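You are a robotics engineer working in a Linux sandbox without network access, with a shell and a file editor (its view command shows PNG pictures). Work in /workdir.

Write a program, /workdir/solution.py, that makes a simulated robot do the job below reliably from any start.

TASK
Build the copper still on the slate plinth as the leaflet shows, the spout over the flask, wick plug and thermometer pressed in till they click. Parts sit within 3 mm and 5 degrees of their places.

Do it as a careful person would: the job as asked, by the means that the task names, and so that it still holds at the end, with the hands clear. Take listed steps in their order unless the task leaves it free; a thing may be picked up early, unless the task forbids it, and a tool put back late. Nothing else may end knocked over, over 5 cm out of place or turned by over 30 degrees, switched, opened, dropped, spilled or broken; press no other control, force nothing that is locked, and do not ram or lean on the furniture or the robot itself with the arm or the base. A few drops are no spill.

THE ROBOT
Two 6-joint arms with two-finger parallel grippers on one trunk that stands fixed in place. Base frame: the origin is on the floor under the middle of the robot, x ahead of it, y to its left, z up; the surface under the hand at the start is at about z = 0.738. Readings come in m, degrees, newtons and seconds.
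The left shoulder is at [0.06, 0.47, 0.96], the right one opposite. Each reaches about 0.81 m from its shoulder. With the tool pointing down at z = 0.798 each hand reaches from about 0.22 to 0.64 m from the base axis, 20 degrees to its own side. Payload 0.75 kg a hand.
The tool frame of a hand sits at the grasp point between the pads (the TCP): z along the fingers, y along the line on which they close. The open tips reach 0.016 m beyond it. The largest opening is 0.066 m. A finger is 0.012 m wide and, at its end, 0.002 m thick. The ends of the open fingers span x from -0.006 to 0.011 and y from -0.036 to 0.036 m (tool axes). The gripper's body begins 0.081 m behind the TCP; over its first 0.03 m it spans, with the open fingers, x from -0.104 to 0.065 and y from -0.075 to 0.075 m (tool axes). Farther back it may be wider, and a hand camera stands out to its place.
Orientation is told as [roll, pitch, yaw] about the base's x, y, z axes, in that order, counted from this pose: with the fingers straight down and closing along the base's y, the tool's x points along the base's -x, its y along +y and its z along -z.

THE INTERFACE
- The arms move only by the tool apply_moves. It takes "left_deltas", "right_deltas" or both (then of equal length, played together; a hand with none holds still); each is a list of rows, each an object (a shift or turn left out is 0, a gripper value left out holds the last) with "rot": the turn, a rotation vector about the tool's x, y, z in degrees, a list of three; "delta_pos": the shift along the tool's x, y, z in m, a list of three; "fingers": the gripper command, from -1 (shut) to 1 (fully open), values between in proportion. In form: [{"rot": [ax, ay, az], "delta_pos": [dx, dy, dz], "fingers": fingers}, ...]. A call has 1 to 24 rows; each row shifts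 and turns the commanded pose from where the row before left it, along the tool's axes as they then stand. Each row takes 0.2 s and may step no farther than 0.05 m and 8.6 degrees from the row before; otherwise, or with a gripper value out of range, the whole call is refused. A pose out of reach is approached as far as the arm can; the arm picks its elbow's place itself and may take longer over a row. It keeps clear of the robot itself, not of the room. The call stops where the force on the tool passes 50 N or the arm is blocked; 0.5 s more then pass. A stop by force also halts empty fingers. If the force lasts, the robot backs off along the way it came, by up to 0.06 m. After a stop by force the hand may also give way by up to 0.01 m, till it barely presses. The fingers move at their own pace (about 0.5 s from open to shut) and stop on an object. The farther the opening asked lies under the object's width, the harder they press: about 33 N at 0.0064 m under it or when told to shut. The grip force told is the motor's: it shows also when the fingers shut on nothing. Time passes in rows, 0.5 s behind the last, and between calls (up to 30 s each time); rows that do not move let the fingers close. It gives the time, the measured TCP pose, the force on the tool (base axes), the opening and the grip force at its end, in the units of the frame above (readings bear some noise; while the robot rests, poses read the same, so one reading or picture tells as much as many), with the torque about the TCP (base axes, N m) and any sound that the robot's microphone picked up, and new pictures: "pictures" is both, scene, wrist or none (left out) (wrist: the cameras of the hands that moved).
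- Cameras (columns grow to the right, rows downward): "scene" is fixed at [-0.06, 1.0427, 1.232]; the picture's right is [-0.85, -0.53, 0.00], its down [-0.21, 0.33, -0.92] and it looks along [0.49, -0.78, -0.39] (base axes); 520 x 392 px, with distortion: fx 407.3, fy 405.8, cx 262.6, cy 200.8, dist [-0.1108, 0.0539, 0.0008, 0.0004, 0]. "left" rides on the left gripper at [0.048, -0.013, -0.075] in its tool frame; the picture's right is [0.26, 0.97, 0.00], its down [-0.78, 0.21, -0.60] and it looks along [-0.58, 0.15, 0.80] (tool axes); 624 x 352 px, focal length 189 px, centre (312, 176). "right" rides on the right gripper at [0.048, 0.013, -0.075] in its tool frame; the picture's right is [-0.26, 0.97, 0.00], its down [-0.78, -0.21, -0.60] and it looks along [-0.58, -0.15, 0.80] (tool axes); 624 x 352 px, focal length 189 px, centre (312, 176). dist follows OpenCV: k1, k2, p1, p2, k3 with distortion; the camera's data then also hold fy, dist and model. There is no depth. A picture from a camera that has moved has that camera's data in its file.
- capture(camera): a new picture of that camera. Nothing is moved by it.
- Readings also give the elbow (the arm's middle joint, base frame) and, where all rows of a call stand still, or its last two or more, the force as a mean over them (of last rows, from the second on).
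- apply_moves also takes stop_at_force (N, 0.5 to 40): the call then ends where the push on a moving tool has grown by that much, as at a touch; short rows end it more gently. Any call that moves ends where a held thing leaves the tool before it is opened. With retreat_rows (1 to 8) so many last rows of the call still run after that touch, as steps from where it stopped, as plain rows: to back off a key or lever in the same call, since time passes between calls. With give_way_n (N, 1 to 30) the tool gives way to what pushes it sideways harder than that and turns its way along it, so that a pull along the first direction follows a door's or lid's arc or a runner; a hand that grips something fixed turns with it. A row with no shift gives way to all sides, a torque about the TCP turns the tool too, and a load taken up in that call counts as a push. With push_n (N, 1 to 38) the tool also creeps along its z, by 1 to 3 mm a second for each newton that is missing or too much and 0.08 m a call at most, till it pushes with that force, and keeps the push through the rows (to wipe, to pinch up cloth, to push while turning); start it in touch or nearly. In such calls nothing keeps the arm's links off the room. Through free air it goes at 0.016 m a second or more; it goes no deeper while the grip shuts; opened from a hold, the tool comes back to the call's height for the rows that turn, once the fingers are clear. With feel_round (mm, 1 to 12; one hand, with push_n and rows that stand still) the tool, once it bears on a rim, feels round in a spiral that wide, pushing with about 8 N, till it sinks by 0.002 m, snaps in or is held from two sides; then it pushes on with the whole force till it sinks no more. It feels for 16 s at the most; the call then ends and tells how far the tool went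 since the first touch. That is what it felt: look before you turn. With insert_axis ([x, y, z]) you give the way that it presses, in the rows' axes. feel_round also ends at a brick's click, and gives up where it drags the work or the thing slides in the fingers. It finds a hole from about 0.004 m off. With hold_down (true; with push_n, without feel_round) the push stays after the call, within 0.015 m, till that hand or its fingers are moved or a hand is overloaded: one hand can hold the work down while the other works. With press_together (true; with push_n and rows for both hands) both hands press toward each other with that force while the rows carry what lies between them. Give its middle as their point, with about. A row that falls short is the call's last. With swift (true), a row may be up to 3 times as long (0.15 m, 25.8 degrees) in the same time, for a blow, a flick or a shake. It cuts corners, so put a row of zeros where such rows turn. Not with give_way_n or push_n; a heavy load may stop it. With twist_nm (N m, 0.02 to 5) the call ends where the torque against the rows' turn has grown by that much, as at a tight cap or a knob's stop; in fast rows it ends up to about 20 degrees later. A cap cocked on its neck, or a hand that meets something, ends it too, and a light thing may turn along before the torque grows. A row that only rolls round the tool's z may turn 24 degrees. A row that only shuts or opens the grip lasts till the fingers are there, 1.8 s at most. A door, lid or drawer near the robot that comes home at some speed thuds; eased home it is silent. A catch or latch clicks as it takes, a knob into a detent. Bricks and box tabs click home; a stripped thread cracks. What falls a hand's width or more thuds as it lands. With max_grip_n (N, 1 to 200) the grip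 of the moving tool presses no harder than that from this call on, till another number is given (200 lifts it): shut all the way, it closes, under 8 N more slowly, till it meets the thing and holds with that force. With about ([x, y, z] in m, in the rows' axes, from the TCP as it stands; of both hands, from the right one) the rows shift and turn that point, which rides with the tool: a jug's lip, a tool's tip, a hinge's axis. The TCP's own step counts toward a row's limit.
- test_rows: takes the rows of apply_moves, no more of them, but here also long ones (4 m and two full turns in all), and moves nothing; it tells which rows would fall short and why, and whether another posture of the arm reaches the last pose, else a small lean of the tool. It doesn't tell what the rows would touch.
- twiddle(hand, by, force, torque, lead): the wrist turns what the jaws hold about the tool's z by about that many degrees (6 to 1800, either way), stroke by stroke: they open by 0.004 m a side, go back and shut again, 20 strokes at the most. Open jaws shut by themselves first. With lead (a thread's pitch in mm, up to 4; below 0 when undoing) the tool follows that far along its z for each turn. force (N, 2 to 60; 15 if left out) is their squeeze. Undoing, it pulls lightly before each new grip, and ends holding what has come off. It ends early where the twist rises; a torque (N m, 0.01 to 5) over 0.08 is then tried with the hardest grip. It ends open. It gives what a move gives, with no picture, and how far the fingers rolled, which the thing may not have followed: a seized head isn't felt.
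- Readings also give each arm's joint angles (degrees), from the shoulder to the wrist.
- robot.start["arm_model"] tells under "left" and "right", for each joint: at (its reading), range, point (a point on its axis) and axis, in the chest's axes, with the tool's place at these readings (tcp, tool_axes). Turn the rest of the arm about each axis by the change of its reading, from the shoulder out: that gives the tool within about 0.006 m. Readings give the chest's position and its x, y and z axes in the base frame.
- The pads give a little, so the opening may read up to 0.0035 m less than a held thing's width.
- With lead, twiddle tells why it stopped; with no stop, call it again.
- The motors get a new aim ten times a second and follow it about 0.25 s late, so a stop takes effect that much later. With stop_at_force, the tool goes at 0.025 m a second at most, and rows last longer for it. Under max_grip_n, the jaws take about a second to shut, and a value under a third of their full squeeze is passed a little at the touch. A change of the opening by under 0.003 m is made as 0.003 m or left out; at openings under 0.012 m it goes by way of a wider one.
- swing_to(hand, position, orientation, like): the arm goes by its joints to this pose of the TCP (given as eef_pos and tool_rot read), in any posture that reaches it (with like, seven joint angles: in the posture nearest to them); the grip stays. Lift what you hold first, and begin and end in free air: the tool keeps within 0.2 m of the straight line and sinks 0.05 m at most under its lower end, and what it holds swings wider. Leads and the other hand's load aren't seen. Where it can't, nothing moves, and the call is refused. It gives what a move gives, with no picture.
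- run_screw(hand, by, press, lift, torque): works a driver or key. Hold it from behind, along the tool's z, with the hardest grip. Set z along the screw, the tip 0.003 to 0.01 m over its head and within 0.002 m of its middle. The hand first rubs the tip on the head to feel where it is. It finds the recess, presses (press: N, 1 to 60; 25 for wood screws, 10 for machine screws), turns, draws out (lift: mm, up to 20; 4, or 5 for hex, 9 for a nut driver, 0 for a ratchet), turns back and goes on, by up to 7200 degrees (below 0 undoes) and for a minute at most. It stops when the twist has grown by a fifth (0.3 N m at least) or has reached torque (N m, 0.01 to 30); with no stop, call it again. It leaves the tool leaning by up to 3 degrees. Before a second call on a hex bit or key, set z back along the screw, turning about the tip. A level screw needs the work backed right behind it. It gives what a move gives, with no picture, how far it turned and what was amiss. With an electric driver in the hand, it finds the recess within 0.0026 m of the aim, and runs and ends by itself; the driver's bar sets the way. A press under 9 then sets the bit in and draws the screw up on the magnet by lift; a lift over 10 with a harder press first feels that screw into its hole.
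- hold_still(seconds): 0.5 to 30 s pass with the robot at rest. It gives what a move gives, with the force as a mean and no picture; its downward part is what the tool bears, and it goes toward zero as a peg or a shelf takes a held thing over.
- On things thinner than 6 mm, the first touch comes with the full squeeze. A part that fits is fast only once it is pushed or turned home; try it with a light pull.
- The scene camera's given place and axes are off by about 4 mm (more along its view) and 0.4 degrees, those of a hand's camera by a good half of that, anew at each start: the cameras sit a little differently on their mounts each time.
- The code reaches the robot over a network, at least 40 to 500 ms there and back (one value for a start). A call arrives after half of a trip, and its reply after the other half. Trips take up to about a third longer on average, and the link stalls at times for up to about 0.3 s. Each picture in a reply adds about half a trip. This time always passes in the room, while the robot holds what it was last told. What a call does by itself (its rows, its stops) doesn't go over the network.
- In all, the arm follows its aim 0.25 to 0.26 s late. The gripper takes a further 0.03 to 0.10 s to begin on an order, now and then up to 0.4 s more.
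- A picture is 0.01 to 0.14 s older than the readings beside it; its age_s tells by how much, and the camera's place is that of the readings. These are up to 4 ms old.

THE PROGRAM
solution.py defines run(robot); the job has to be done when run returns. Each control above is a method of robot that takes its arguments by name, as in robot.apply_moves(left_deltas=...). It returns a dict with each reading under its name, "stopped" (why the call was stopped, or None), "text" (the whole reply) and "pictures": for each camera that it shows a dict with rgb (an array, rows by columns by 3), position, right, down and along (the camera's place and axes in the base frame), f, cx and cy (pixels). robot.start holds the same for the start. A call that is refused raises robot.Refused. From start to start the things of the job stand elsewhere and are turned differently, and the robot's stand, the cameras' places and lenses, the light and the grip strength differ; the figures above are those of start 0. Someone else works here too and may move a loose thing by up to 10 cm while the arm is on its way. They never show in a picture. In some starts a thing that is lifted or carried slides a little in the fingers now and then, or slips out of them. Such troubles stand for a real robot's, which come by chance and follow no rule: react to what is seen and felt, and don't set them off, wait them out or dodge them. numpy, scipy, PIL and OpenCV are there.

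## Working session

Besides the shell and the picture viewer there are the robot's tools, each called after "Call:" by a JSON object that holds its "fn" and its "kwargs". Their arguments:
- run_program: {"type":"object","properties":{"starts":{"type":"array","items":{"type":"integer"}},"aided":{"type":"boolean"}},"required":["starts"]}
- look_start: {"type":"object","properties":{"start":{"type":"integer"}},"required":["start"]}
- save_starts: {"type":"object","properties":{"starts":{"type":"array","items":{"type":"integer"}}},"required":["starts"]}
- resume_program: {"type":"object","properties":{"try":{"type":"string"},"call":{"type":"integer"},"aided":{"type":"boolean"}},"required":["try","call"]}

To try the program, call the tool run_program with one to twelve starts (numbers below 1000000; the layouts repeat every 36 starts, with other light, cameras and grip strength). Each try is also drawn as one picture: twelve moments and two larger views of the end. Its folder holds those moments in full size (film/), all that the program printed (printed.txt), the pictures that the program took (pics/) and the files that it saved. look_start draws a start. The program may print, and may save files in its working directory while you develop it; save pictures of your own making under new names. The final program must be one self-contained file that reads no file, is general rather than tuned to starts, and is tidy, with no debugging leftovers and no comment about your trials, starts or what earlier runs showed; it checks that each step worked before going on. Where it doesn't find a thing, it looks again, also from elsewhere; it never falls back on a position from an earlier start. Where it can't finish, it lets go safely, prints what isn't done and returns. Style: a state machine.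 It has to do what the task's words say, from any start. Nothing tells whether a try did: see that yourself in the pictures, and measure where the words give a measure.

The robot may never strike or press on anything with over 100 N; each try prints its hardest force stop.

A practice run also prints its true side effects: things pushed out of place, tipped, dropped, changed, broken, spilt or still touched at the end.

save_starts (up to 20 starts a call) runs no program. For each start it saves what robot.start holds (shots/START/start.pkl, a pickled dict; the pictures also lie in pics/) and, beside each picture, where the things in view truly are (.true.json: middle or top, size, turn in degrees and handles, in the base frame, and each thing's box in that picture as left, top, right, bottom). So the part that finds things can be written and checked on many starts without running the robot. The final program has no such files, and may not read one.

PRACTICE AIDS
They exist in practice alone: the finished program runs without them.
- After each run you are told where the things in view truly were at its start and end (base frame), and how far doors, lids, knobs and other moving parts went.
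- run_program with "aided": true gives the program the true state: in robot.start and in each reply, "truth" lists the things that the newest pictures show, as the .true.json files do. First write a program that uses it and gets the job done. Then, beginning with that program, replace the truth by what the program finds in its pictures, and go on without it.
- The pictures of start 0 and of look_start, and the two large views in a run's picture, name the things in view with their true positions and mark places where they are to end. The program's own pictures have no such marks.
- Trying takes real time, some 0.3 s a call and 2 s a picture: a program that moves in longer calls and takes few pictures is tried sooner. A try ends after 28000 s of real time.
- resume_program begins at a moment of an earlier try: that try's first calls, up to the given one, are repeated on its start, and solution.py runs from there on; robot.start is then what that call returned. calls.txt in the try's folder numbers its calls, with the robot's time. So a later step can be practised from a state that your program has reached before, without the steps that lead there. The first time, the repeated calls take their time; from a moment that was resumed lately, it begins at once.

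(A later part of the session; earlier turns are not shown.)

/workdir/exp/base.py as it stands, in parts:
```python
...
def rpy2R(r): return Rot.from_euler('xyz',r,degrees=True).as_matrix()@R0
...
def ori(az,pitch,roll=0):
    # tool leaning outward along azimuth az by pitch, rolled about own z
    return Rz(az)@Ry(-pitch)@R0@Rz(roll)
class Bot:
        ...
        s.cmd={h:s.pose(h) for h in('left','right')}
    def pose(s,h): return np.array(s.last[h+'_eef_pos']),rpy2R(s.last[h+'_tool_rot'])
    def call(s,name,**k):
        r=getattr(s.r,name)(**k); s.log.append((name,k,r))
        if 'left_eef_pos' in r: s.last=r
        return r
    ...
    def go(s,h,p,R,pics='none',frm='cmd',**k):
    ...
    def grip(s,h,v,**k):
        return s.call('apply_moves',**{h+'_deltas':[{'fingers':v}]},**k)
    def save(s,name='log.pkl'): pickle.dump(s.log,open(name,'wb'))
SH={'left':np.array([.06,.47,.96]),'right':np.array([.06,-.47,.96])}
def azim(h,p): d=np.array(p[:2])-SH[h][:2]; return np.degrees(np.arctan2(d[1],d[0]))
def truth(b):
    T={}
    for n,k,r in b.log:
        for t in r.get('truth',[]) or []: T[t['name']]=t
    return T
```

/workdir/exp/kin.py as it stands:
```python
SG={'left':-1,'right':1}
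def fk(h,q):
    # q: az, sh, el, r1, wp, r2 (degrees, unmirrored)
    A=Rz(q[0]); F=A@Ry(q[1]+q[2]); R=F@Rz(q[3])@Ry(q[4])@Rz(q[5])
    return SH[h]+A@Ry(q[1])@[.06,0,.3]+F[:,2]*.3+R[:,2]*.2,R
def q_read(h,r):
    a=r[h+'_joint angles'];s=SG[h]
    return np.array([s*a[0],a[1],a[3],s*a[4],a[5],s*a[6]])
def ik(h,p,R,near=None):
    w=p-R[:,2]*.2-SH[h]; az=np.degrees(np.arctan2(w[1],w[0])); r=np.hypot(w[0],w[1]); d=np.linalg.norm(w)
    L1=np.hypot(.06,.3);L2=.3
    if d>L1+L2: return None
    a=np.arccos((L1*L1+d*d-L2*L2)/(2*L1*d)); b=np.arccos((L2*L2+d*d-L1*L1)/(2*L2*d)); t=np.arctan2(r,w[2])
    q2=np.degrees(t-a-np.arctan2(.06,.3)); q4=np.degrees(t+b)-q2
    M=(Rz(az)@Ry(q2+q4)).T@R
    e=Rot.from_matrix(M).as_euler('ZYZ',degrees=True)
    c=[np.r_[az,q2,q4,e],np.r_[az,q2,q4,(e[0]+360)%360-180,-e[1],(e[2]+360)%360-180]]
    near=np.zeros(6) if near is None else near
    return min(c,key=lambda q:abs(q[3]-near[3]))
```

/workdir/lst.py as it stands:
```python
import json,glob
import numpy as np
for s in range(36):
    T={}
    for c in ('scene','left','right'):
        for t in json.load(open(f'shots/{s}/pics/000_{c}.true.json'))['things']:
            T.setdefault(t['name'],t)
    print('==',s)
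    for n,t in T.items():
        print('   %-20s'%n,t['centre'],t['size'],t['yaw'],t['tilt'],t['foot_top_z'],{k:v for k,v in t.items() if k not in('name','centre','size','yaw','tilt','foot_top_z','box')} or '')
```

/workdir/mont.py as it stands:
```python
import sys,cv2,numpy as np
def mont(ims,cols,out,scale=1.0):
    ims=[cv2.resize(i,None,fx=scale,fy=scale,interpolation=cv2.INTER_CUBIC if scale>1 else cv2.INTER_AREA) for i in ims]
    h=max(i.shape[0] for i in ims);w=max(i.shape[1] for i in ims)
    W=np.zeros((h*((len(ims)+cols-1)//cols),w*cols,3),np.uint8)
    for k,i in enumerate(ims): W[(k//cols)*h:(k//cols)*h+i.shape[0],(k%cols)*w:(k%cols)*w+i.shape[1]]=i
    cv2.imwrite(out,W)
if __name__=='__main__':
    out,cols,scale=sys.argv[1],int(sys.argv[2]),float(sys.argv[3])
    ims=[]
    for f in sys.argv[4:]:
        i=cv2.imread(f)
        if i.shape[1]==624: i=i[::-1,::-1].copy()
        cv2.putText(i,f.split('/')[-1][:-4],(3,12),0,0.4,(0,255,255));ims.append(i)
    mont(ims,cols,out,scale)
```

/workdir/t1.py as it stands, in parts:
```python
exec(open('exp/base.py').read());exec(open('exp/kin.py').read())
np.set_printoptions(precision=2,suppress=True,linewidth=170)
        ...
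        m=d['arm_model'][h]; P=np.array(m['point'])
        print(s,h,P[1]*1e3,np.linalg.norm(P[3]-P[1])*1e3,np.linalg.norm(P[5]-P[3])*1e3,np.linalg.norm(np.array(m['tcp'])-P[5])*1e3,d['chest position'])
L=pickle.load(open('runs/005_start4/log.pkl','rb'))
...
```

```bash
cd /workdir; head -58 runs/007_start7/printed.txt | cut -c4-125
```

```text
ht cmd [ 0.3  -0.42  1.  ] err mm [ 2.1 -0.5 -0.5] deg [ 0.4  0.4 -0. ] F [2.9, 0.6, 0.9] t 2.9
t cmd [0.44 0.08 0.88] err mm [-0.1  1.1  5.8] deg [-0.2 -0.3 -0.1] F [0.2, -0.8, 1.7] t 5.5
 arr q-cmd [ 0.07 -0.81  0.28  0.    0.13  0.2 ] err [-0.1  1.1  5.8] F [0.2, -0.8, 1.7] 5.5
 hold q-cmd [ 0.05 -0.61  0.2  -0.08  0.11  0.16] err [-0.2  0.7  4.4] F [-1.1, 0.9, 1.5] 8.6
 hold q-cmd [ 0.05 -0.61  0.2  -0.08  0.11  0.16] err [-0.2  0.7  4.4] F [-0.3, 0.5, 1.2] 11.5
 zero q-cmd [ 0.05 -0.61  0.2  -0.08  0.11  0.16] err [-0.2  0.7  4.4] F [-0.6, 1.1, 1.4] 13.4
 zero q-cmd [ 0.05 -0.61  0.2  -0.08  0.11  0.16] err [-0.2  0.7  4.4] F [-2.1, 1.2, 1.8] 15.4
 ax2 1 q-cmd [ 0.06 -0.39  0.46 -0.08 -0.37  0.17] err [-0.3  0.9  1.4] F [-2.2, 1.8, 0.1] 16.5
 ax2 1 q-cmd [ 0.09 -0.14  0.46 -0.1  -0.22  0.21] err [-0.7  1.6 -1.2] F [-2.1, 2.8, 0.2] 17.6
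 ax2 1 q-cmd [ 0.04  0.13  0.37 -0.07 -0.2   0.14] err [-0.9  1.3 -3.2] F [-1.8, 1.9, -0.9] 18.8
 ax2 1 q-cmd [ 0.06  0.34  0.51 -0.07 -0.25  0.16] err [-1.4  2.  -6. ] F [0.2, 1.6, -1.1] 19.9
 ax2 1 q-cmd [ 0.04  0.59  0.4  -0.06 -0.19  0.14] err [-1.4  1.8 -7.8] F [-1.5, 0.2, -1.8] 21.1
 ax2 1 q-cmd [ 0.05  0.82  0.52 -0.06 -0.14  0.14] err [ -2.1   2.6 -10.8] F [0.8, 0.1, -2.7] 22.4
 ax2 1 q-cmd [ 0.06  1.11  0.48 -0.07 -0.19  0.16] err [ -2.    2.6 -13.2] F [0.7, 0.8, -3.6] 23.6
 ax2 1 q-cmd [ 0.04  1.21  0.53 -0.06 -0.24  0.13] err [ -2.2   2.6 -14.4] F [0.6, -1.1, -3.1] 24.7
 ax2 1 q-cmd [ 0.04  1.19  0.48 -0.06 -0.17  0.13] err [ -2.1   2.5 -14. ] F [1.0, -0.2, -3.3] 25.8
 ax2 1 q-cmd [ 0.01  1.19  0.4  -0.04 -0.19  0.08] err [ -1.9   1.9 -13.5] F [1.2, 0.1, -2.9] 26.9
 hold q-cmd [ 0.01  1.2   0.35 -0.04 -0.14  0.08] err [ -1.8   1.8 -13.3] F [0.3, 0.0, -2.7] 30.1
 ax2 -1 q-cmd [ 0.02  0.97  0.1  -0.05  0.33  0.11] err [ -1.7   1.9 -10.3] F [2.8, -1.7, -2.0] 31.2
 ax2 -1 q-cmd [ 0.03  0.77 -0.15 -0.05  0.38  0.12] err [-0.7  1.  -6.9] F [1.3, -2.2, 0.2] 32.3
 ax2 -1 q-cmd [ 0.05  0.49 -0.3  -0.07  0.41  0.15] err [ 0.1  0.4 -3.4] F [2.8, -1.5, 0.3] 33.4
 ax2 -1 q-cmd [ 0.04  0.32 -0.68 -0.06  0.56  0.13] err [ 1.2 -0.9  0.4] F [1.5, -1.6, 0.2] 34.5
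 ax2 -1 q-cmd [ 0.06  0.07 -0.49 -0.07  0.42  0.16] err [ 1.1 -0.6  1.8] F [0.9, -1.9, 1.0] 35.7
 ax2 -1 q-cmd [ 0.04 -0.21 -0.63 -0.06  0.54  0.13] err [ 1.5 -1.2  5.1] F [0.2, -0.9, 1.2] 37.0
 ax2 -1 q-cmd [ 0.07 -0.42 -0.42 -0.08  0.34  0.17] err [ 1.5 -0.9  6.1] F [0.4, -0.9, 1.2] 38.1
 ax2 -1 q-cmd [ 0.05 -0.48 -0.52 -0.07  0.51  0.15] err [ 1.5 -1.1  7.1] F [0.2, 0.0, 2.6] 39.3
 ax2 -1 q-cmd [ 0.07 -0.51 -0.46 -0.08  0.47  0.18] err [ 1.5 -0.9  7. ] F [0.4, -1.1, 1.4] 40.4
 ax2 -1 q-cmd [ 0.08 -0.46 -0.5  -0.09  0.46  0.19] err [ 1.7 -1.   6.8] F [-0.2, -0.4, 1.5] 41.5
 ax2 -1 q-cmd [ 0.08 -0.42 -0.51 -0.09  0.43  0.19] err [ 1.8 -1.1  6.5] F [0.1, 0.2, 1.3] 42.9
 ax2 -1 q-cmd [ 0.08 -0.39 -0.47 -0.09  0.37  0.19] err [ 1.8 -1.1  6.1] F [0.4, -1.0, 2.7] 44.0
 ax2 -1 q-cmd [ 0.07 -0.43 -0.37 -0.09  0.3   0.19] err [ 1.6 -0.9  5.9] F [0.1, 0.0, 2.0] 45.1
 ax2 -1 q-cmd [ 0.08 -0.41 -0.36 -0.1   0.27  0.21] err [ 1.7 -0.9  5.7] F [1.0, -0.2, 1.1] 46.3
 ax2 -1 q-cmd [ 0.06 -0.51 -0.33 -0.01  0.35  0.02] err [ 1.5 -0.8  6.4] F [1.0, -1.2, 1.7] 47.5
 ax2 -1 q-cmd [ 0.08 -0.34 -0.57 -0.03  0.41  0.06] err [ 2.3 -1.3  6.1] F [0.4, -0.5, 2.3] 48.8
 ax2 -1 q-cmd [ 0.05 -0.32 -0.61 -0.    0.43  0.01] err [ 2.2 -1.6  6.1] F [0.2, 0.4, 1.7] 49.9
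 ax2 -1 q-cmd [ 0.07 -0.38 -0.49 -0.02  0.37  0.05] err [ 2.1 -1.2  6. ] F [0.8, 0.3, 2.7] 51.0
 ax2 -1 q-cmd [ 0.06 -0.42 -0.39 -0.01  0.31  0.02] err [ 1.8 -1.1  5.9] F [-0.5, 0.0, 1.6] 52.2
 ax2 -1 q-cmd [ 0.08 -0.56 -0.2  -0.03  0.26  0.06] err [ 1.5 -0.5  6.1] F [0.0, -0.1, 2.5] 53.3
 hold q-cmd [ 0.08 -0.55 -0.2  -0.03  0.24  0.06] err [ 1.5 -0.5  6. ] F [0.1, -0.9, 1.6] 56.4
 ax2 1 q-cmd [ 0.08 -0.22 -0.11 -0.03 -0.08  0.06] err [ 1.4 -0.4  2.8] F [-0.5, 0.9, 0.7] 57.6
 ax2 1 q-cmd [ 0.04  0.08  0.04 -0.   -0.12  0.  ] err [ 0.3  0.3 -0.8] F [0.6, 0.8, 0.1] 58.7
 ax2 1 q-cmd [ 0.08  0.32  0.23 -0.02 -0.15  0.05] err [-0.5  1.5 -4.2] F [-0.5, 0.2, -1.6] 59.9
 ax2 1 q-cmd [ 0.06  0.61  0.38 -0.01 -0.19  0.02] err [-1.5  2.3 -7.8] F [-0.2, 0.4, -1.8] 61.0
 ax2 1 q-cmd [ 0.06  0.88  0.45 -0.01 -0.23  0.02] err [ -2.    2.8 -10.7] F [0.1, -0.2, -2.1] 62.1
 ax2 1 q-cmd [ 0.08  1.17  0.28 -0.03 -0.05  0.06] err [ -1.9   3.  -12.7] F [0.6, -0.5, -2.6] 63.4
 ax2 1 q-cmd [ 0.05  1.13  0.4  -0.   -0.13  0.01] err [ -2.3   3.  -12.9] F [0.3, -1.3, -3.3] 64.5
 ax2 1 q-cmd [ 0.06  1.06  0.58 -0.01 -0.24  0.02] err [ -2.6   3.4 -13.2] F [1.5, -2.4, -3.4] 65.7
 ax2 1 q-cmd [ 0.03  1.08  0.53  0.01 -0.21 -0.02] err [ -2.6   3.1 -13.1] F [0.8, -1.1, -3.8] 66.8
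 ax2 1 q-cmd [ 0.1   1.13  0.4  -0.2  -0.14  0.21] err [ -2.1   2.9 -13. ] F [-0.2, 0.4, -2.6] 67.9
 hold q-cmd [ 0.1   1.14  0.35 -0.2  -0.09  0.21] err [ -2.    2.8 -12.8] F [-0.1, -0.4, -2.9] 71.0
 ax0 1 q-cmd [-0.21  0.75  0.59  0.11 -0.24 -0.22] err [ -3.8   1.4 -10.4] F [-0.9, -0.5, -2.1] 72.2
 ax0 1 q-cmd [-0.2   0.42  0.51 -0.05 -0.12 -0.09] err [-3.6  0.7 -6.9] F [-1.4, 1.3, -2.0] 73.3
 ax0 1 q-cmd [-0.12  0.03  0.57 -0.04 -0.2  -0.12] err [-2.7  0.9 -3.5] F [-3.0, 2.0, -0.6] 74.4
 ax0 1 q-cmd [-0.11 -0.34  0.55 -0.12 -0.11  0.05] err [-2.5  0.6  0. ] F [-3.7, 3.4, -0.4] 75.5
 ax0 1 q-cmd [-0.2  -0.53  0.55 -0.07 -0.23 -0.08] err [-2.6 -0.4  2. ] F [-2.3, 3.3, 1.6] 76.7
 hold q-cmd [-0.2  -0.53  0.55 -0.07 -0.23 -0.08] err [-2.6 -0.4  2. ] F [-3.7, 3.5, -0.1] 79.8
 ax0 -1 q-cmd [ 0.05 -0.14 -0.12 -0.23  0.06  0.27] err [ 0.4 -0.5  2. ] F [-0.2, 0.1, 0.4] 80.9
 ax0 -1 q-cmd [ 0.21  0.2  -0.06 -0.2   0.07  0.21] err [ 1.   1.2 -1.6] F [2.8, -1.4, 0.6] 82.1
```

```bash
cd /workdir; python3 - <<'E'
import pickle,cv2,numpy as np
from mont import mont
L=pickle.load(open('runs/007_start7/log.pkl','rb'))
ims=[]
for i in (98,102,106,109,113,117):
    for c,p in L[i][2].get('pictures',{}).items():
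        im=p['rgb'][:,:,::-1].copy(); im=(255*(im/255.)**0.6).astype(np.uint8); cv2.putText(im,str(i),(3,12),0,0.4,(0,255,255)); ims.append(im)
mont(ims,3,'v/m.png',1.0)
E
```

```text
(no output)
```

View /workdir/v/m.png

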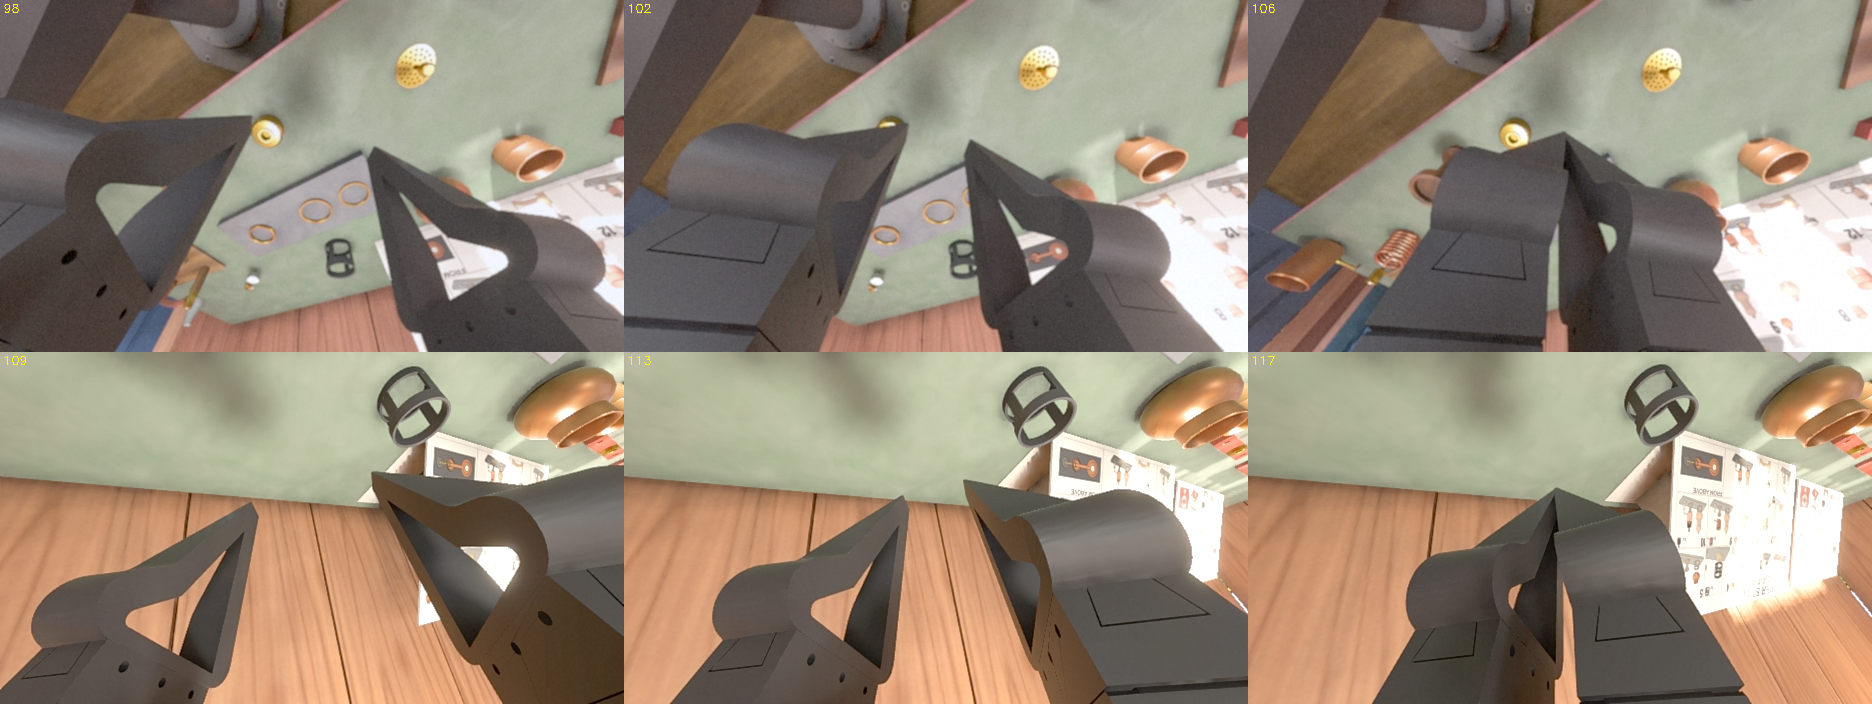

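```bash
cd /workdir; cat > t2.py <<'E'
exec(open('exp/base.py').read());exec(open('exp/kin.py').read())
import cv2
from mont import mont
np.set_printoptions(precision=4,suppress=True,linewidth=170)
L=pickle.load(open('runs/007_start7/log.pkl','rb'))
ims=[]
for i,h,y in ((98,'left',.033),(109,'right',-.033),(109,'right',.033)):
    r=L[i][2];p=r['pictures'][h]; Rt=rpy2R(r[h+'_tool_rot']); pt=np.array(r[h+'_eef_pos'])
    Rc=np.c_[p['right'],p['down'],p['along']]; c=Rt.T@(p['position']-pt); Rc=Rt.T@Rc
    print(c,Rc.T)
    Z,X=np.mgrid[-0.09:0.025:0.0002,-0.05:0.05:0.0002]
    P=(np.stack([X,0*X+y,Z],-1)-c)@Rc
    u=(P[...,0]/P[...,2]*p['f']+311.5).astype('f');v=(P[...,1]/P[...,2]*p['f']+175.5).astype('f')
    im=cv2.remap(p['rgb'][:,:,::-1],u,v,cv2.INTER_CUBIC); im=(255*(im/255.)**0.6).astype(np.uint8)
    for z in np.arange(-90,25,10): cv2.line(im,(0,(z+90)*5),(500,(z+90)*5),(0,0,255) if z==0 else (255,200,0)); cv2.putText(im,str(z),(2,(z+90)*5),0,.4,(0,0,255))
    for x in np.arange(-50,50,10): cv2.line(im,((x+50)*5,0),((x+50)*5,600),(0,0,255) if x==0 else (255,200,0)); cv2.putText(im,str(x),((x+50)*5,570),0,.4,(0,0,255))
    ims.append(im)
mont(ims,3,'v/m.png',1.0)
acc={h:[] for h in SH}
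import glob
for f in glob.glob('shots/*/start.pkl'):
    r=pickle.load(open(f,'rb'))
    for h in SH:
        p=r['pictures'][h]; Rt=rpy2R(r[h+'_tool_rot']); pt=np.array(r[h+'_eef_pos'])
        acc[h].append(np.r_[Rt.T@(p['position']-pt),(Rt.T@np.c_[p['right'],p['down'],p['along']]).T.ravel(),p['f'],p['cx'],p['cy']])
for h in SH: print(np.mean(acc[h],0),np.std(acc[h],0))
E
python3 t2.py
```

```text
[ 0.0475 -0.0128 -0.0755] [[ 0.2569  0.9664  0.0006]
 [-0.7756  0.2066 -0.5965]
 [-0.5766  0.1529  0.8027]]
[ 0.0485  0.0131 -0.074 ] [[-0.2558  0.9668  0.0008]
 [-0.7764 -0.2051 -0.5959]
 [-0.576  -0.1531  0.8031]]
[ 0.0485  0.0131 -0.074 ] [[-0.2558  0.9668  0.0008]
 [-0.7764 -0.2051 -0.5959]
 [-0.576  -0.1531  0.8031]]
[  0.0473  -0.0127  -0.0754   0.2558   0.9667  -0.0001  -0.7757   0.2051  -0.5968  -0.577    0.1528   0.8023 188.9    312.     176.    ] [0.0001 0.0001 0.0002 0.0009 0.0002 0.0008 0.0006 0.0009 0.0007 0.0007 0.0008 0.0005 0.     0.     0.    ]
[  0.0482   0.0129  -0.074   -0.256    0.9667  -0.0001  -0.7757  -0.2054  -0.5967  -0.5769  -0.1527   0.8024 188.9    312.     176.    ] [0.0002 0.0001 0.0002 0.0008 0.0002 0.0009 0.0006 0.0008 0.0007 0.0008 0.0009 0.0005 0.     0.     0.    ]
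```

View /workdir/v/m.png

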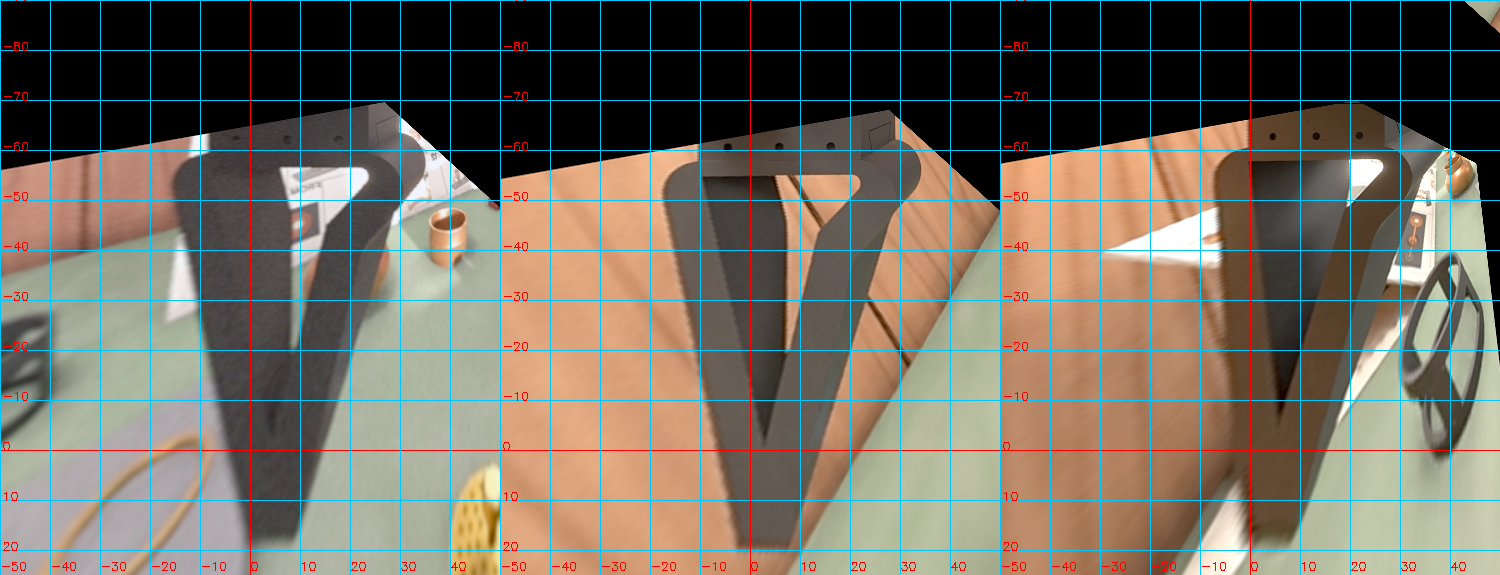

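```bash
cd /workdir; cat >> exp/kin.py <<'E'
def servo(b,h,p,R,n=3,tol=0.001):
    # iterate on the readings
    p=np.array(p,float)
    b.go(h,p,R)
    for i in range(n):
        pm,Rm=b.pose(h)
        if np.linalg.norm(pm-p)<tol: break
        pc,Rc=b.cmd[h]; b.go(h,pc+(p-pm),R@Rm.T@Rc)
CAM={'left':(np.array([.0473,-.0127,-.0754]),np.array([[.2558,.9667,0],[-.7757,.2052,-.5968],[-.577,.1528,.8023]]).T),
     'right':(np.array([.0482,.0129,-.074]),np.array([[-.2559,.9667,0],[-.7757,-.2053,-.5967],[-.5769,-.1527,.8024]]).T)}
E
cat > exp/e4.py <<'E'
def run(robot):
    b=Bot(robot)
    T=truth(b)
    z0=T['slate plinth']['foot_top_z'][0]
    home={'left':[0.3,0.42,1.02],'right':[0.3,-0.42,1.02]}
    for h in home: b.go(h,home[h],ori(0,0))
    for h,o,names in (('left','right',[('black stove ring',.05),('brass burner',.018),('copper boiler',.080),('copper column',.04),('onion dome',.062),('brass sieve',.035)]),
                      ('right','left',[('receiving flask',.058),('wooden pillar',.078),('cooling coil',.09),('copper cooler',.07),('round thermometer',.028)])):
        s=1 if h=='left' else -1
        for n,gz in names:
            t=T[n]; c=np.array(t['centre'])
            if n=='copper cooler': c[:2]-=0.0225*np.array([np.cos(np.radians(t['yaw'])),np.sin(np.radians(t['yaw']))])
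            az=azim(h,c); d=np.hypot(*(c-SH[h])[:2])
            pitch=max(0,(d-0.5)*200); R=ori(az,pitch)
            g=np.r_[c[:2],z0+gz]-R[:,0]*0.003
            b.go(h,g+[0,0,0.12],R); b.grip(h,1)
            servo(b,h,g+[0,0,0.04],R,1); b.call('capture',camera=h)
            servo(b,h,g,R); b.call('capture',camera=h)
            b.grip(h,-1); r=b.call('apply_moves',**{h+'_deltas':[{}]},pictures='wrist')
            print('GRASP',n,len(b.log)-1,r[h+'_grip_width'],r[h+'_finger_force'])
            b.go(h,g+[0,0,0.15],R,pics='wrist')
            P=np.array([0.42,s*0.05,0.99]); 
            b.go(h,P,ori(-s*50,pitch),pics='wrist')
            m=P+[0,0,-gz+(t['size'][2])/2]
            for pit,dz in ((55,0.015),(75,-0.035)):
                Ro=ori(s*60,pit); dirv=np.array([np.cos(np.radians(s*60)),np.sin(np.radians(s*60)),0])
                b.go(o,m-dirv*0.065+[0,0,0.012+dz],Ro,pics='both'); print('VIEW',n,len(b.log)-1)
            b.go(o,[0.3,-s*0.25,1.0],ori(s*40,30))
            b.go(h,g+[0,0,0.15],R); b.go(h,g+[0,0,0.03],R); servo(b,h,g,R,1); b.grip(h,1); b.go(h,g+[0,0,0.14],R)
        for k in home: b.go(k,home[k],ori(0,0))
    b.save()
E
cat exp/base.py exp/kin.py exp/e4.py > solution.py; python3 lst.py | grep -A15 "== 35"
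```

```text
== 35
   slate plinth         [0.451, -0.002, 0.757] [0.3, 0.12, 0.027] -86.0 0 [0.744, 0.771] 
   brass burner         [0.325, 0.201, 0.758] [0.042, 0.042, 0.028] -108.0 0 [0.744, 0.772] 
   black stove ring     [0.311, 0.065, 0.773] [0.06, 0.06, 0.058] 171.0 0 [0.744, 0.802] 
   copper boiler        [0.487, 0.308, 0.784] [0.084, 0.084, 0.08] 1.0 0 [0.744, 0.824] 
   brass sieve          [0.617, -0.007, 0.761] [0.045, 0.045, 0.035] -119.0 0 [0.744, 0.779] 
   copper column        [0.489, 0.212, 0.769] [0.052, 0.052, 0.05] -129.0 0 [0.744, 0.794] 
   onion dome           [0.333, 0.408, 0.776] [0.06, 0.06, 0.064] 103.0 0 [0.744, 0.808] 
   wooden pillar        [0.324, -0.17, 0.785] [0.052, 0.052, 0.082] -88.0 0 [0.744, 0.826] 
   copper cooler        [0.399, -0.343, 0.785] [0.106, 0.061, 0.083] -22.0 0 [0.744, 0.827] 
   cooling coil         [0.422, -0.436, 0.791] [0.053, 0.053, 0.094] -90.0 0 [0.744, 0.838] 
   receiving flask      [0.312, -0.012, 0.775] [0.042, 0.042, 0.062] 167.0 0 [0.744, 0.806] 
   swan neck pipe       [0.578, -0.329, 0.797] [0.137, 0.018, 0.082] -88.0 0 [0.756, 0.838] 
   wick plug            [0.523, -0.19, 0.753] [0.019, 0.019, 0.026] 162.0 90 [0.744, 0.763] 
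   round thermometer    [0.655, -0.194, 0.757] [0.032, 0.032, 0.027] -49.0 0 [0.744, 0.771] 
```

Call:
{"fn": "run_program", "kwargs": {"starts": [27], "aided": true}}

```text
start 27: the program ran to its end; ended at 463 s after 269 calls; force stops 5, the hardest at 61 N; side effects: none; picture: runs/008_start27/film.png
truly, at the start (base frame, m): slate plinth middle [0.455, -0.145, 0.755], turned -86.0 degrees; brass burner middle [0.33, -0.155, 0.756], turned 116.0 degrees; black stove ring middle [0.496, 0.07, 0.771], turned -52.0 degrees; copper boiler middle [0.271, 0.116, 0.782], turned 113.0 degrees; brass sieve middle [0.326, -0.006, 0.759], turned 75.0 degrees; copper column middle [0.488, 0.178, 0.767], turned 174.0 degrees; onion dome middle [0.389, 0.082, 0.774], turned 165.0 degrees; wooden pillar middle [0.311, -0.278, 0.783], turned 110.0 degrees; copper cooler middle [0.335, -0.448, 0.783], turned -142.0 degrees; cooling coil middle [0.707, -0.189, 0.789], turned -163.0 degrees; receiving flask middle [0.434, -0.396, 0.773], turned 98.0 degrees; swan neck pipe middle [0.571, -0.419, 0.795], turned -86.0 degrees; wick plug middle [0.562, -0.12, 0.751], turned 94.0 degrees; round thermometer middle [0.559, -0.184, 0.755], turned 125.0 degrees; pipe holder middle [0.546, -0.421, 0.775], turned -86.0 degrees; knurled spindle middle [0.391, 0.402, 0.792], turned -87.0 degrees
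truly, at the end (base frame, m): slate plinth middle [0.459, -0.156, 0.755], turned -86.0 degrees; brass burner middle [0.334, -0.139, 0.756], turned 113.0 degrees; black stove ring middle [0.5, 0.033, 0.771], turned -9.0 degrees; copper boiler middle [0.268, 0.103, 0.782], turned 115.0 degrees; brass sieve middle [0.315, -0.053, 0.759], turned 148.0 degrees; copper column middle [0.571, 0.228, 0.767], turned 150.0 degrees; onion dome middle [0.312, 0.027, 0.774], turned 130.0 degrees; wooden pillar middle [0.32, -0.181, 0.783], turned 115.0 degrees; copper cooler middle [0.346, -0.458, 0.783], turned -148.0 degrees; cooling coil middle [0.707, -0.189, 0.789], turned -163.0 degrees; receiving flask middle [0.436, -0.508, 0.773], turned 83.0 degrees; swan neck pipe middle [0.571, -0.419, 0.795], turned -86.0 degrees; wick plug middle [0.562, -0.12, 0.751], turned 94.0 degrees; round thermometer middle [0.559, -0.184, 0.755], turned 125.0 degrees; pipe holder middle [0.546, -0.421, 0.775], turned -86.0 degrees
truly, parts that move: light switch rocker turns from -7 (shut) to 7 (open) degrees: 7 at the start, 7 to 7 on the way, 7 at the end
0.1248 0.5016] err mm [-201.5 -985.2  161.5] deg [-29.4   3.5 -31.8] F [-6.2, 5.2, 1.9] t 390.9
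right cmd [ 0.3557 -0.4338  0.952 ] err mm [-336.9 -462.8  335.9] deg [-29.    2.6 -31.3] F [-0.2, 2.1, -1.8] t 400.2
right cmd [ 0.5615 -0.1826  0.8908] err mm [-257.7 -661.8  245.2] deg [-29.4   3.  -31.6] F [-0.7, -0.1, 2.2] t 403.4
right cmd [ 0.5615 -0.1826  0.8108] err mm [-268.7 -696.6  255.9] deg [-29.5   3.1 -31.7] F [0.0, -0.7, 1.9] t 405.6
right cmd [0.8302 0.5141 0.5549] err mm [ -192.7 -1221.9   146. ] deg [-39.6   4.6 -41.5] F [-7.8, 3.1, 2.6] t 411.0
right cmd [ 0.5615 -0.1826  0.7708] err mm [-476.1 -610.4  467.4] deg [-38.5   4.  -42. ] F [-0.6, 2.2, -4.1] t 417.9
right cmd [1.0376 0.4279 0.3034] err mm [ -548.3 -1381.1   486.2] deg [-50.6   5.7 -55. ] F [-4.8, 5.5, 1.7] t 423.9
right cmd [1.1098 1.1985 0.2845] err mm [ -616.6 -2151.4   504.3] deg [-62.7   6.4 -68.4] F [-0.2, 0.1, 2.4] t 425.6
right cmd [1.1782 1.9689 0.2665] err mm [ -683.7 -2920.3   518.6] deg [-75.1   7.8 -81.2] F [0.3, -0.2, 1.6] t 427.4
GRASP round thermometer 251 0.0 15.9
right cmd [ 0.5615 -0.1826  0.9208] err mm [-371.  -295.1  265.6] deg [-31.9   2.6 -32.9] F [-0.7, -0.3, -3.4] t 438.2
right cmd [ 0.42 -0.05  0.99] err mm [-229.4 -426.   196.4] deg [-32.3  -3.3 -52.5] F [-1.4, -0.6, -2.3] t 439.2
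left cmd [0.3875 0.0063 1.0025] err mm [  20.2 -230.4  136.1] deg [-22.7 -29.2 -12.1] F [0.2, -0.6, -2.1] t 441.1
VIEW round thermometer 257
left cmd [0.3875 0.0063 0.9525] err mm [  28.4 -231.3  193.4] deg [-13.3 -25.4  -9.9] F [0.5, 1.3, -0.4] t 442.3
VIEW round thermometer 258
left cmd [0.3  0.25 1.  ] err mm [ 116.6 -476.2  134.9] deg [-45.5 -51.7 -33.2] F [-2.8, -4.6, 5.2] t 443.5
right cmd [ 0.5615 -0.1826  0.9208] err mm [-402.2 -491.4  298.7] deg [-31.6  -2.5 -52.5] F [-0.6, 1.3, -3.2] t 445.6
right cmd [ 0.5615 -0.1826  0.8008] err mm [-420.7 -551.3  323.2] deg [-31.7  -3.2 -52.7] F [0.6, 1.1, 2.0] t 447.1
right cmd [ 0.5615 -0.1826  0.7708] err mm [-426.1 -565.1  326.5] deg [-31.7  -3.4 -52.6] F [0.5, 0.1, 3.2] t 448.2
right cmd [0.9876 0.3826 0.4443] err mm [ -420.2 -1267.5   377.6] deg [-42.3  -4.5 -69.9] F [0.5, 0.0, 0.9] t 453.4
right cmd [ 0.5615 -0.1826  0.9108] err mm [-378.4 -303.7  242.7] deg [-35.1  -4.  -56.7] F [-0.4, -0.9, -3.4] t 461.0
left cmd [0.3  0.42 1.02] err mm [ 121.6 -646.4  102.4] deg [-45.5 -90.3 -61.9] F [-6.3, -14.1, 11.1] t 461.9
right cmd [ 0.3  -0.42  1.02] err mm [-117.1  -65.6  133.5] deg [-37.   -9.4 -23.5] F [0.1, -0.9, -2.2] t 462.8
```

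```bash
cd /workdir; cat > t3.py <<'E'
import pickle,sys
L=pickle.load(open(sys.argv[1],'rb'))
n=0
for i,(nm,k,r) in enumerate(L):
    ex=[l for l in r['text'].split('\n') if not l.startswith(('time_s','left_','right_','chest','pictures')) and 'joints allow' not in l]
    if ex or r.get('stopped'):
        print(i,nm,r.get('stopped'),ex); n+=1
        if n>int(sys.argv[2]): break
E
python3 t3.py runs/008_start27/log.pkl 8 | cut -c1-400; head -24 runs/008_start27/printed.txt | cut -c1-130
```

```text
7 capture None ['taken']
10 capture None ['taken']
16 apply_moves None ["right hand out of reach, approached as far as the arm can: row 1 (row 1: the arm can't take that pose from this posture; short by 0.006 m and 3.0 degrees)"]
28 capture None ['taken']
33 capture None ['taken']
51 capture None ['taken']
56 capture None ['taken']
62 apply_moves None ["right hand out of reach, approached as far as the arm can: row 3 (row 3: the arm can't take that pose from this posture; short by 0.006 m and 3.0 degrees)"]
64 apply_moves stopped in row 4 (left hand): the arm was blocked; the commanded pose is now the measured one ['stops so far: 1', 'stopped in row 4 (left hand): the arm was blocked; the commanded pose is now the measured one']
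left cmd [0.3  0.42 1.02] err mm [ 3.8 -0.5  0.3] deg [-0.7 -0.   0.2] F [3.6, -1.0, 1.1] t 3.0
right cmd [ 0.3  -0.42  1.02] err mm [ 3.5  0.9 -0.5] deg [ 0.4 -0.4  0. ] F [3.4, 1.0, 1.3] t 5.1
left cmd [0.4981 0.0681 0.9129] err mm [-0.9  2.6  0.9] deg [-0.3  0.3  0.6] F [-4.6, 5.0, -0.6] t 8.8
left cmd [0.4981 0.0681 0.8329] err mm [2.4 0.2 6. ] deg [-0.5 -0.1  0.6] F [0.4, -0.2, 1.4] t 11.1
left cmd [0.4957 0.0678 0.827 ] err mm [ 2.4 -0.5  5.8] deg [-0.8 -0.3  0.6] F [0.8, -1.4, 1.6] t 12.0
left cmd [0.4981 0.0681 0.7929] err mm [ 0.7 -3.1  7.3] deg [-0.7 -0.2 -0.1] F [1.4, -0.6, 1.3] t 13.3
left cmd [0.4974 0.0711 0.7857] err mm [ 0.8 -3.9  6.8] deg [-0.6 -0.1 -0.4] F [0.1, -0.7, 2.0] t 14.2
GRASP black stove ring 12 0.0588 21.2
left cmd [0.4981 0.0681 0.9429] err mm [ -3.7   1.5 -21.6] deg [ 1.4  2.  -0.2] F [1.0, -2.2, -5.0] t 19.1
left cmd [0.42 0.05 0.99] err mm [  1.5  -1.7 -12.6] deg [1.1 1.1 0.1] F [5.2, -6.4, -2.5] t 20.7
right cmd [ 0.3875 -0.0063  0.996 ] err mm [-1.6 -2.4 -1.9] deg [-0.8 -0.   0. ] F [-2.7, -2.8, 0.4] t 24.5
VIEW black stove ring 15
right cmd [ 0.3875 -0.0063  0.946 ] err mm [-2.1  2.9 45.8] deg [-13.6   6.8   0.9] F [0.7, 1.1, 1.3] t 25.8
VIEW black stove ring 16
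right cmd [ 0.3  -0.25  1.  ] err mm [ 12.1  22.  100. ] deg [-14.1   8.4   0.2] F [0.9, -0.5, -2.4] t 28.8
left cmd [0.4981 0.0681 0.9429] err mm [-3.3  2.8 -2.7] deg [ 0.6  0.8 -0.2] F [-6.1, 4.2, -4.5] t 30.3
left cmd [0.4981 0.0681 0.8229] err mm [0.8 1.  3. ] deg [-0.   0.2  0.3] F [0.1, 0.3, -1.0] t 31.8
left cmd [0.4981 0.0681 0.7929] err mm [1.3 0.7 2.3] deg [-0.   0.2  0.4] F [0.8, 0.2, -0.9] t 32.9
left cmd [0.4968 0.0673 0.7907] err mm [1.5 0.5 2.3] deg [-0.3  0.2  0.4] F [0.6, -0.6, -0.5] t 33.8
left cmd [0.4981 0.0681 0.9329] err mm [ -1.9   0.  -17.4] deg [ 0.8  1.2 -0.4] F [0.1, -0.9, -2.2] t 36.6
left cmd [ 0.331  -0.1572  0.8818] err mm [-0.6  1.1  0.8] deg [ 0.6 -0.  -0.1] F [-2.9, 7.0, 0.5] t 39.3
left cmd [ 0.331  -0.1572  0.8018] err mm [ 2.  -1.9  8.4] deg [-0.3 -0.5 -0.1] F [0.4, -0.9, 2.4] t 41.5
left cmd [ 0.3289 -0.1553  0.7933] err mm [ 1.7 -1.5  7.9] deg [-0.4 -0.4 -0.2] F [-0.1, -2.1, 2.6] t 42.4
left cmd [ 0.331  -0.1572  0.7618] err mm [-0.1  1.1  2.3] deg [ 0.6  0.3 -0.2] F [-3.2, 6.4, 1.3] t 43.8
```

```bash
cd /workdir; cat > exp/arm2.py <<'E'
np.set_printoptions(precision=2,suppress=True,linewidth=170)
def plane_q(h,p,pitch,roll=0):
    q=ik(h,np.array(p,float),ori(azim(h,p),pitch,roll))
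    if q is None: return None
    return np.array([q[0],q[1],q[2],0,180-pitch-q[1]-q[2],roll])
class Arm:
    def __init__(s,b,h):
        s.b=b;s.h=h; s.sync()
        s.sag=np.array([0,.3,0,0,0,0.]); s.band=np.array([.2,.75,.5,.3,.3,.3])
    def sync(s):
        s.cmd=s.b.pose(s.h); s.qc=s.q()
    def q(s):
        q=q_read(s.h,s.b.last); qi=ik(s.h,*s.b.pose(s.h),q)
        if qi is not None and abs(q[4])>15 and np.abs(qi-q).max()<1: return qi
        return q
    def send(s,qs,pics='none',**k):
        rows=[];p,R=s.cmd
        for q in qs:
            p1,R1=fk(s.h,q); rows+=s.b.rows(p,R,p1,R1,0.045,8); p,R=p1,R1
        while rows:
            r=s.b.call('apply_moves',**{s.h+'_deltas':rows[:24]},pictures=pics if len(rows)<=24 else 'none',**k); rows=rows[24:]
            if r['stopped'] or 'out of reach' in r['text']:
                print('TROUBLE',r['stopped'],[l for l in r['text'].split('\n') if 'reach' in l])
                if not r['stopped']:
                    try: s.b.call('swing_to',hand=s.h,position=r[s.h+'_eef_pos'],orientation=r[s.h+'_tool_rot'],like=r[s.h+'_joint angles'])
                    except Exception as e: print('refused',e)
                    s.cmd=(np.array(r[s.h+'_eef_pos']),rpy2R(r[s.h+'_tool_rot'])); s.qc=q_read(s.h,r)
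                else: s.sync()
                return False
        s.cmd=p,R; s.qc=np.array(qs[-1]); return True
    def go(s,q1,pics='none',step=0.03,**k):
        q0=s.q(); d=q1-q0
        e=s.sag-np.sign(d)*s.band*0.8
        qc=np.where(np.abs(d)>0.06,q1-e,s.qc)
        n=int(max(1,np.ceil(np.linalg.norm(fk(s.h,q1)[0]-fk(s.h,q0)[0])/step),np.ceil(np.abs(d).max()/6)))
        return s.send([s.qc+(qc-s.qc)*(i+1)/n for i in range(n)],pics,**k)
    def line(s,p1,pitch,roll=0,step=0.02,**k):
        p0=s.b.pose(s.h)[0]; n=int(max(1,np.ceil(np.linalg.norm(p1-p0)/step)))
        qs=[];qp=s.q()
        for i in range(n):
            q=plane_q(s.h,p0+(p1-p0)*(i+1)/n,pitch,roll); d=q-qp; qp=q
            qs.append(q-s.sag+np.clip(d/0.1,-1,1)*s.band*0.8)
        return s.send(qs,**k)
    def settle(s,q1,n=4,tol=0.0006):
        p1=fk(s.h,q1)[0]
        for i in range(n):
            q=s.q(); err=np.linalg.norm(s.b.pose(s.h)[0]-p1)
            if err<tol: break
            d=q1-q; off=s.qc-q+s.sag
            want=np.sign(d)*np.maximum(np.sign(d)*off,s.band*0.7)
            s.send([np.where(np.abs(d)>0.04,q1-s.sag+want,s.qc)])
        print('  settle',i,(s.b.pose(s.h)[0]-p1)*1e3,s.q()-q1)
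E
cat > exp/e4.py <<'E'
def run(robot):
    b=Bot(robot); A={h:Arm(b,h) for h in SH}
    T=truth(b)
    z0=T['slate plinth']['foot_top_z'][0]
    home={h:plane_q(h,[0.3,-SG[h]*0.36,1.02],20) for h in SH}
    for h in home: A[h].go(home[h])
    for h,o,names in (('left','right',[('black stove ring',.05),('brass burner',.018),('copper boiler',.080),('copper column',.04),('onion dome',.062),('brass sieve',.035)]),
                      ('right','left',[('receiving flask',.060),('wooden pillar',.078),('cooling coil',.09),('copper cooler',.07),('round thermometer',.028),('swan neck pipe',0.083)])):
        a=A[h]; s=-SG[h]
        for n,gz in names:
            t=T[n]; c=np.array(t['centre']); ax=np.array([np.cos(np.radians(t['yaw'])),np.sin(np.radians(t['yaw']))])
            if n=='copper cooler': c[:2]-=0.0225*ax
            if n=='swan neck pipe': c[:2]-=0.0595*ax
            az=azim(h,c); d=np.hypot(*(c-SH[h])[:2])
            pitch=max(0,(d-0.53)*250); R=ori(az,pitch)
            g=np.r_[c[:2],z0+gz]-R[:,0]*0.003
            up=lambda z:g+[0,0,z]
            a.go(plane_q(h,up(.13),pitch),pics='wrist')
            a.line(up(.04),pitch); a.settle(plane_q(h,up(.04),pitch)); b.call('capture',camera=h)
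            a.line(g,pitch,step=.01); a.settle(plane_q(h,g,pitch)); b.call('capture',camera=h)
            b.grip(h,-1); r=b.call('apply_moves',**{h+'_deltas':[{}]},pictures='wrist')
            print('GRASP',n,len(b.log)-1,r[h+'_grip_width'],r[h+'_finger_force'])
            a.line(up(.15),pitch,pics='wrist')
            P=np.array([0.46,s*0.03,1.0])
            a.go(plane_q(h,P,pitch),pics='wrist')
            m=P+[0,0,-gz+(t['size'][2])/2 if n!='swan neck pipe' else -0.03]
            dirv=np.r_[(m-SH[o])[:2],0]; dirv/=np.linalg.norm(dirv)
            for pit,dz,back in ((55,0.015,.065),(85,-0.03,.055)):
                if n=='swan neck pipe': back+=.06
                A[o].go(plane_q(o,m-dirv*back+[0,0,0.012+dz],pit),pics='wrist'); print('VIEW',n,len(b.log)-1)
            A[o].go(plane_q(o,m-dirv*.2+[0,0,0.05],40),pics='wrist'); A[o].go(home[o])
            a.go(plane_q(h,up(.15),pitch)); a.line(up(.03),pitch); a.settle(plane_q(h,up(.03),pitch)); a.line(up(-.002),pitch,step=.008,pics='wrist'); b.grip(h,1); a.line(up(.14),pitch)
        for k in home: A[k].go(home[k])
    b.save()
E
cat exp/base.py exp/kin.py exp/arm2.py exp/e4.py > solution.py
```

```text
(no output)
```

Call:
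{"fn": "run_program", "kwargs": {"starts": [30], "aided": true}}

```text
start 30: the program crashed; ended at 22 s after 18 calls; force stops 0; side effects: none; picture: runs/009_start30/film.png
truly, at the start (base frame, m): slate plinth middle [0.489, -0.05, 0.75], turned -95.0 degrees; brass burner middle [0.59, 0.327, 0.751], turned 154.0 degrees; black stove ring middle [0.481, 0.172, 0.766], turned 177.0 degrees; copper boiler middle [0.593, 0.18, 0.777], turned -30.0 degrees; brass sieve middle [0.365, -0.062, 0.754], turned 3.0 degrees; copper column middle [0.489, 0.26, 0.762], turned 51.0 degrees; onion dome middle [0.382, 0.352, 0.769], turned -137.0 degrees; wooden pillar middle [0.354, -0.311, 0.778], turned 152.0 degrees; copper cooler middle [0.38, -0.458, 0.778], turned -10.0 degrees; cooling coil middle [0.382, 0.024, 0.784], turned -6.0 degrees; receiving flask middle [0.752, -0.253, 0.768], turned -158.0 degrees; swan neck pipe middle [0.539, -0.342, 0.79], turned -93.0 degrees; wick plug middle [0.608, -0.091, 0.746], turned 17.0 degrees; round thermometer middle [0.679, -0.361, 0.75], turned 79.0 degrees
truly, at the end (base frame, m): slate plinth middle [0.489, -0.05, 0.75], turned -95.0 degrees; brass burner middle [0.59, 0.327, 0.751], turned 154.0 degrees; black stove ring middle [0.417, 0.216, 0.766], turned 177.0 degrees; copper boiler middle [0.593, 0.18, 0.777], turned -30.0 degrees; brass sieve middle [0.365, -0.062, 0.754], turned 3.0 degrees; copper column middle [0.489, 0.26, 0.762], turned 51.0 degrees; onion dome middle [0.382, 0.352, 0.769], turned -137.0 degrees; wooden pillar middle [0.354, -0.311, 0.778], turned 152.0 degrees; copper cooler middle [0.38, -0.458, 0.778], turned -10.0 degrees; cooling coil middle [0.382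, 0.024, 0.784], turned -6.0 degrees; receiving flask middle [0.752, -0.253, 0.768], turned -158.0 degrees; swan neck pipe middle [0.539, -0.342, 0.79], turned -93.0 degrees; wick plug middle [0.608, -0.091, 0.746], turned 17.0 degrees; round thermometer middle [0.679, -0.361, 0.75], turned 79.0 degrees; leaflet middle [0.776, 0.273, 0.87], turned -93.0 degrees; knurled spindle middle [0.502, 0.47, 0.787], turned -93.0 degrees
  settle 3 [-0.95  0.83 -1.7 ] [0.01 0.17 0.03 0.   0.2  0.12]
  settle 3 [-0.55  1.23 -1.1 ] [-0.04  0.09  0.06  0.34  0.15 -0.69]
GRASP black stove ring 17 0.0 25.7
Traceback (most recent call last):
  File "solution.py", line 154, in run
    a.go(plane_q(h,P,pitch),pics='wrist')
    ~~~~^^^^^^^^^^^^^^^^^^^^^^^^^^^^^^^^^
  File "solution.py", line 109, in go
    q0=s.q(); d=q1-q0
                ~~^~~
TypeError: unsupported operand type(s) for -: 'NoneType' and 'float'
```

```bash
cd /workdir; python3 - <<'E'
s=open('exp/e4.py').read()
old=s[s.index("            t=T[n]; c="):s.index("            a.line(up(.04),pitch); a.settle")]
new='''            for it in range(2):
                t=truth(b)[n]; c=np.array(t['centre']); ax=np.array([np.cos(np.radians(t['yaw'])),np.sin(np.radians(t['yaw']))])
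                if n=='copper cooler': c[:2]-=0.0225*ax
                if n=='swan neck pipe': c[:2]-=0.0595*ax
                az=azim(h,c); d=np.hypot(*(c-SH[h])[:2])
                pitch=max(20,(d-0.53)*250); R=ori(az,pitch)
                g=np.r_[c[:2],z0+gz]-R[:,0]*0.003
                up=lambda z:g+[0,0,z]
                a.go(plane_q(h,up(.13),pitch),pics='wrist')
'''
s=s.replace(old,new).replace("def run(robot):\n    b=Bot(robot); A","def run(robot):\n  b=Bot(robot)\n  try: main(b)\n  finally: b.save()\ndef main(b):\n    A").replace("0.46,s*0.03,1.0","0.44,s*0.03,0.98")
open('exp/e4.py','w').write(s)
E
cat exp/base.py exp/kin.py exp/arm2.py exp/e4.py > solution.py
```

```text
(no output)
```

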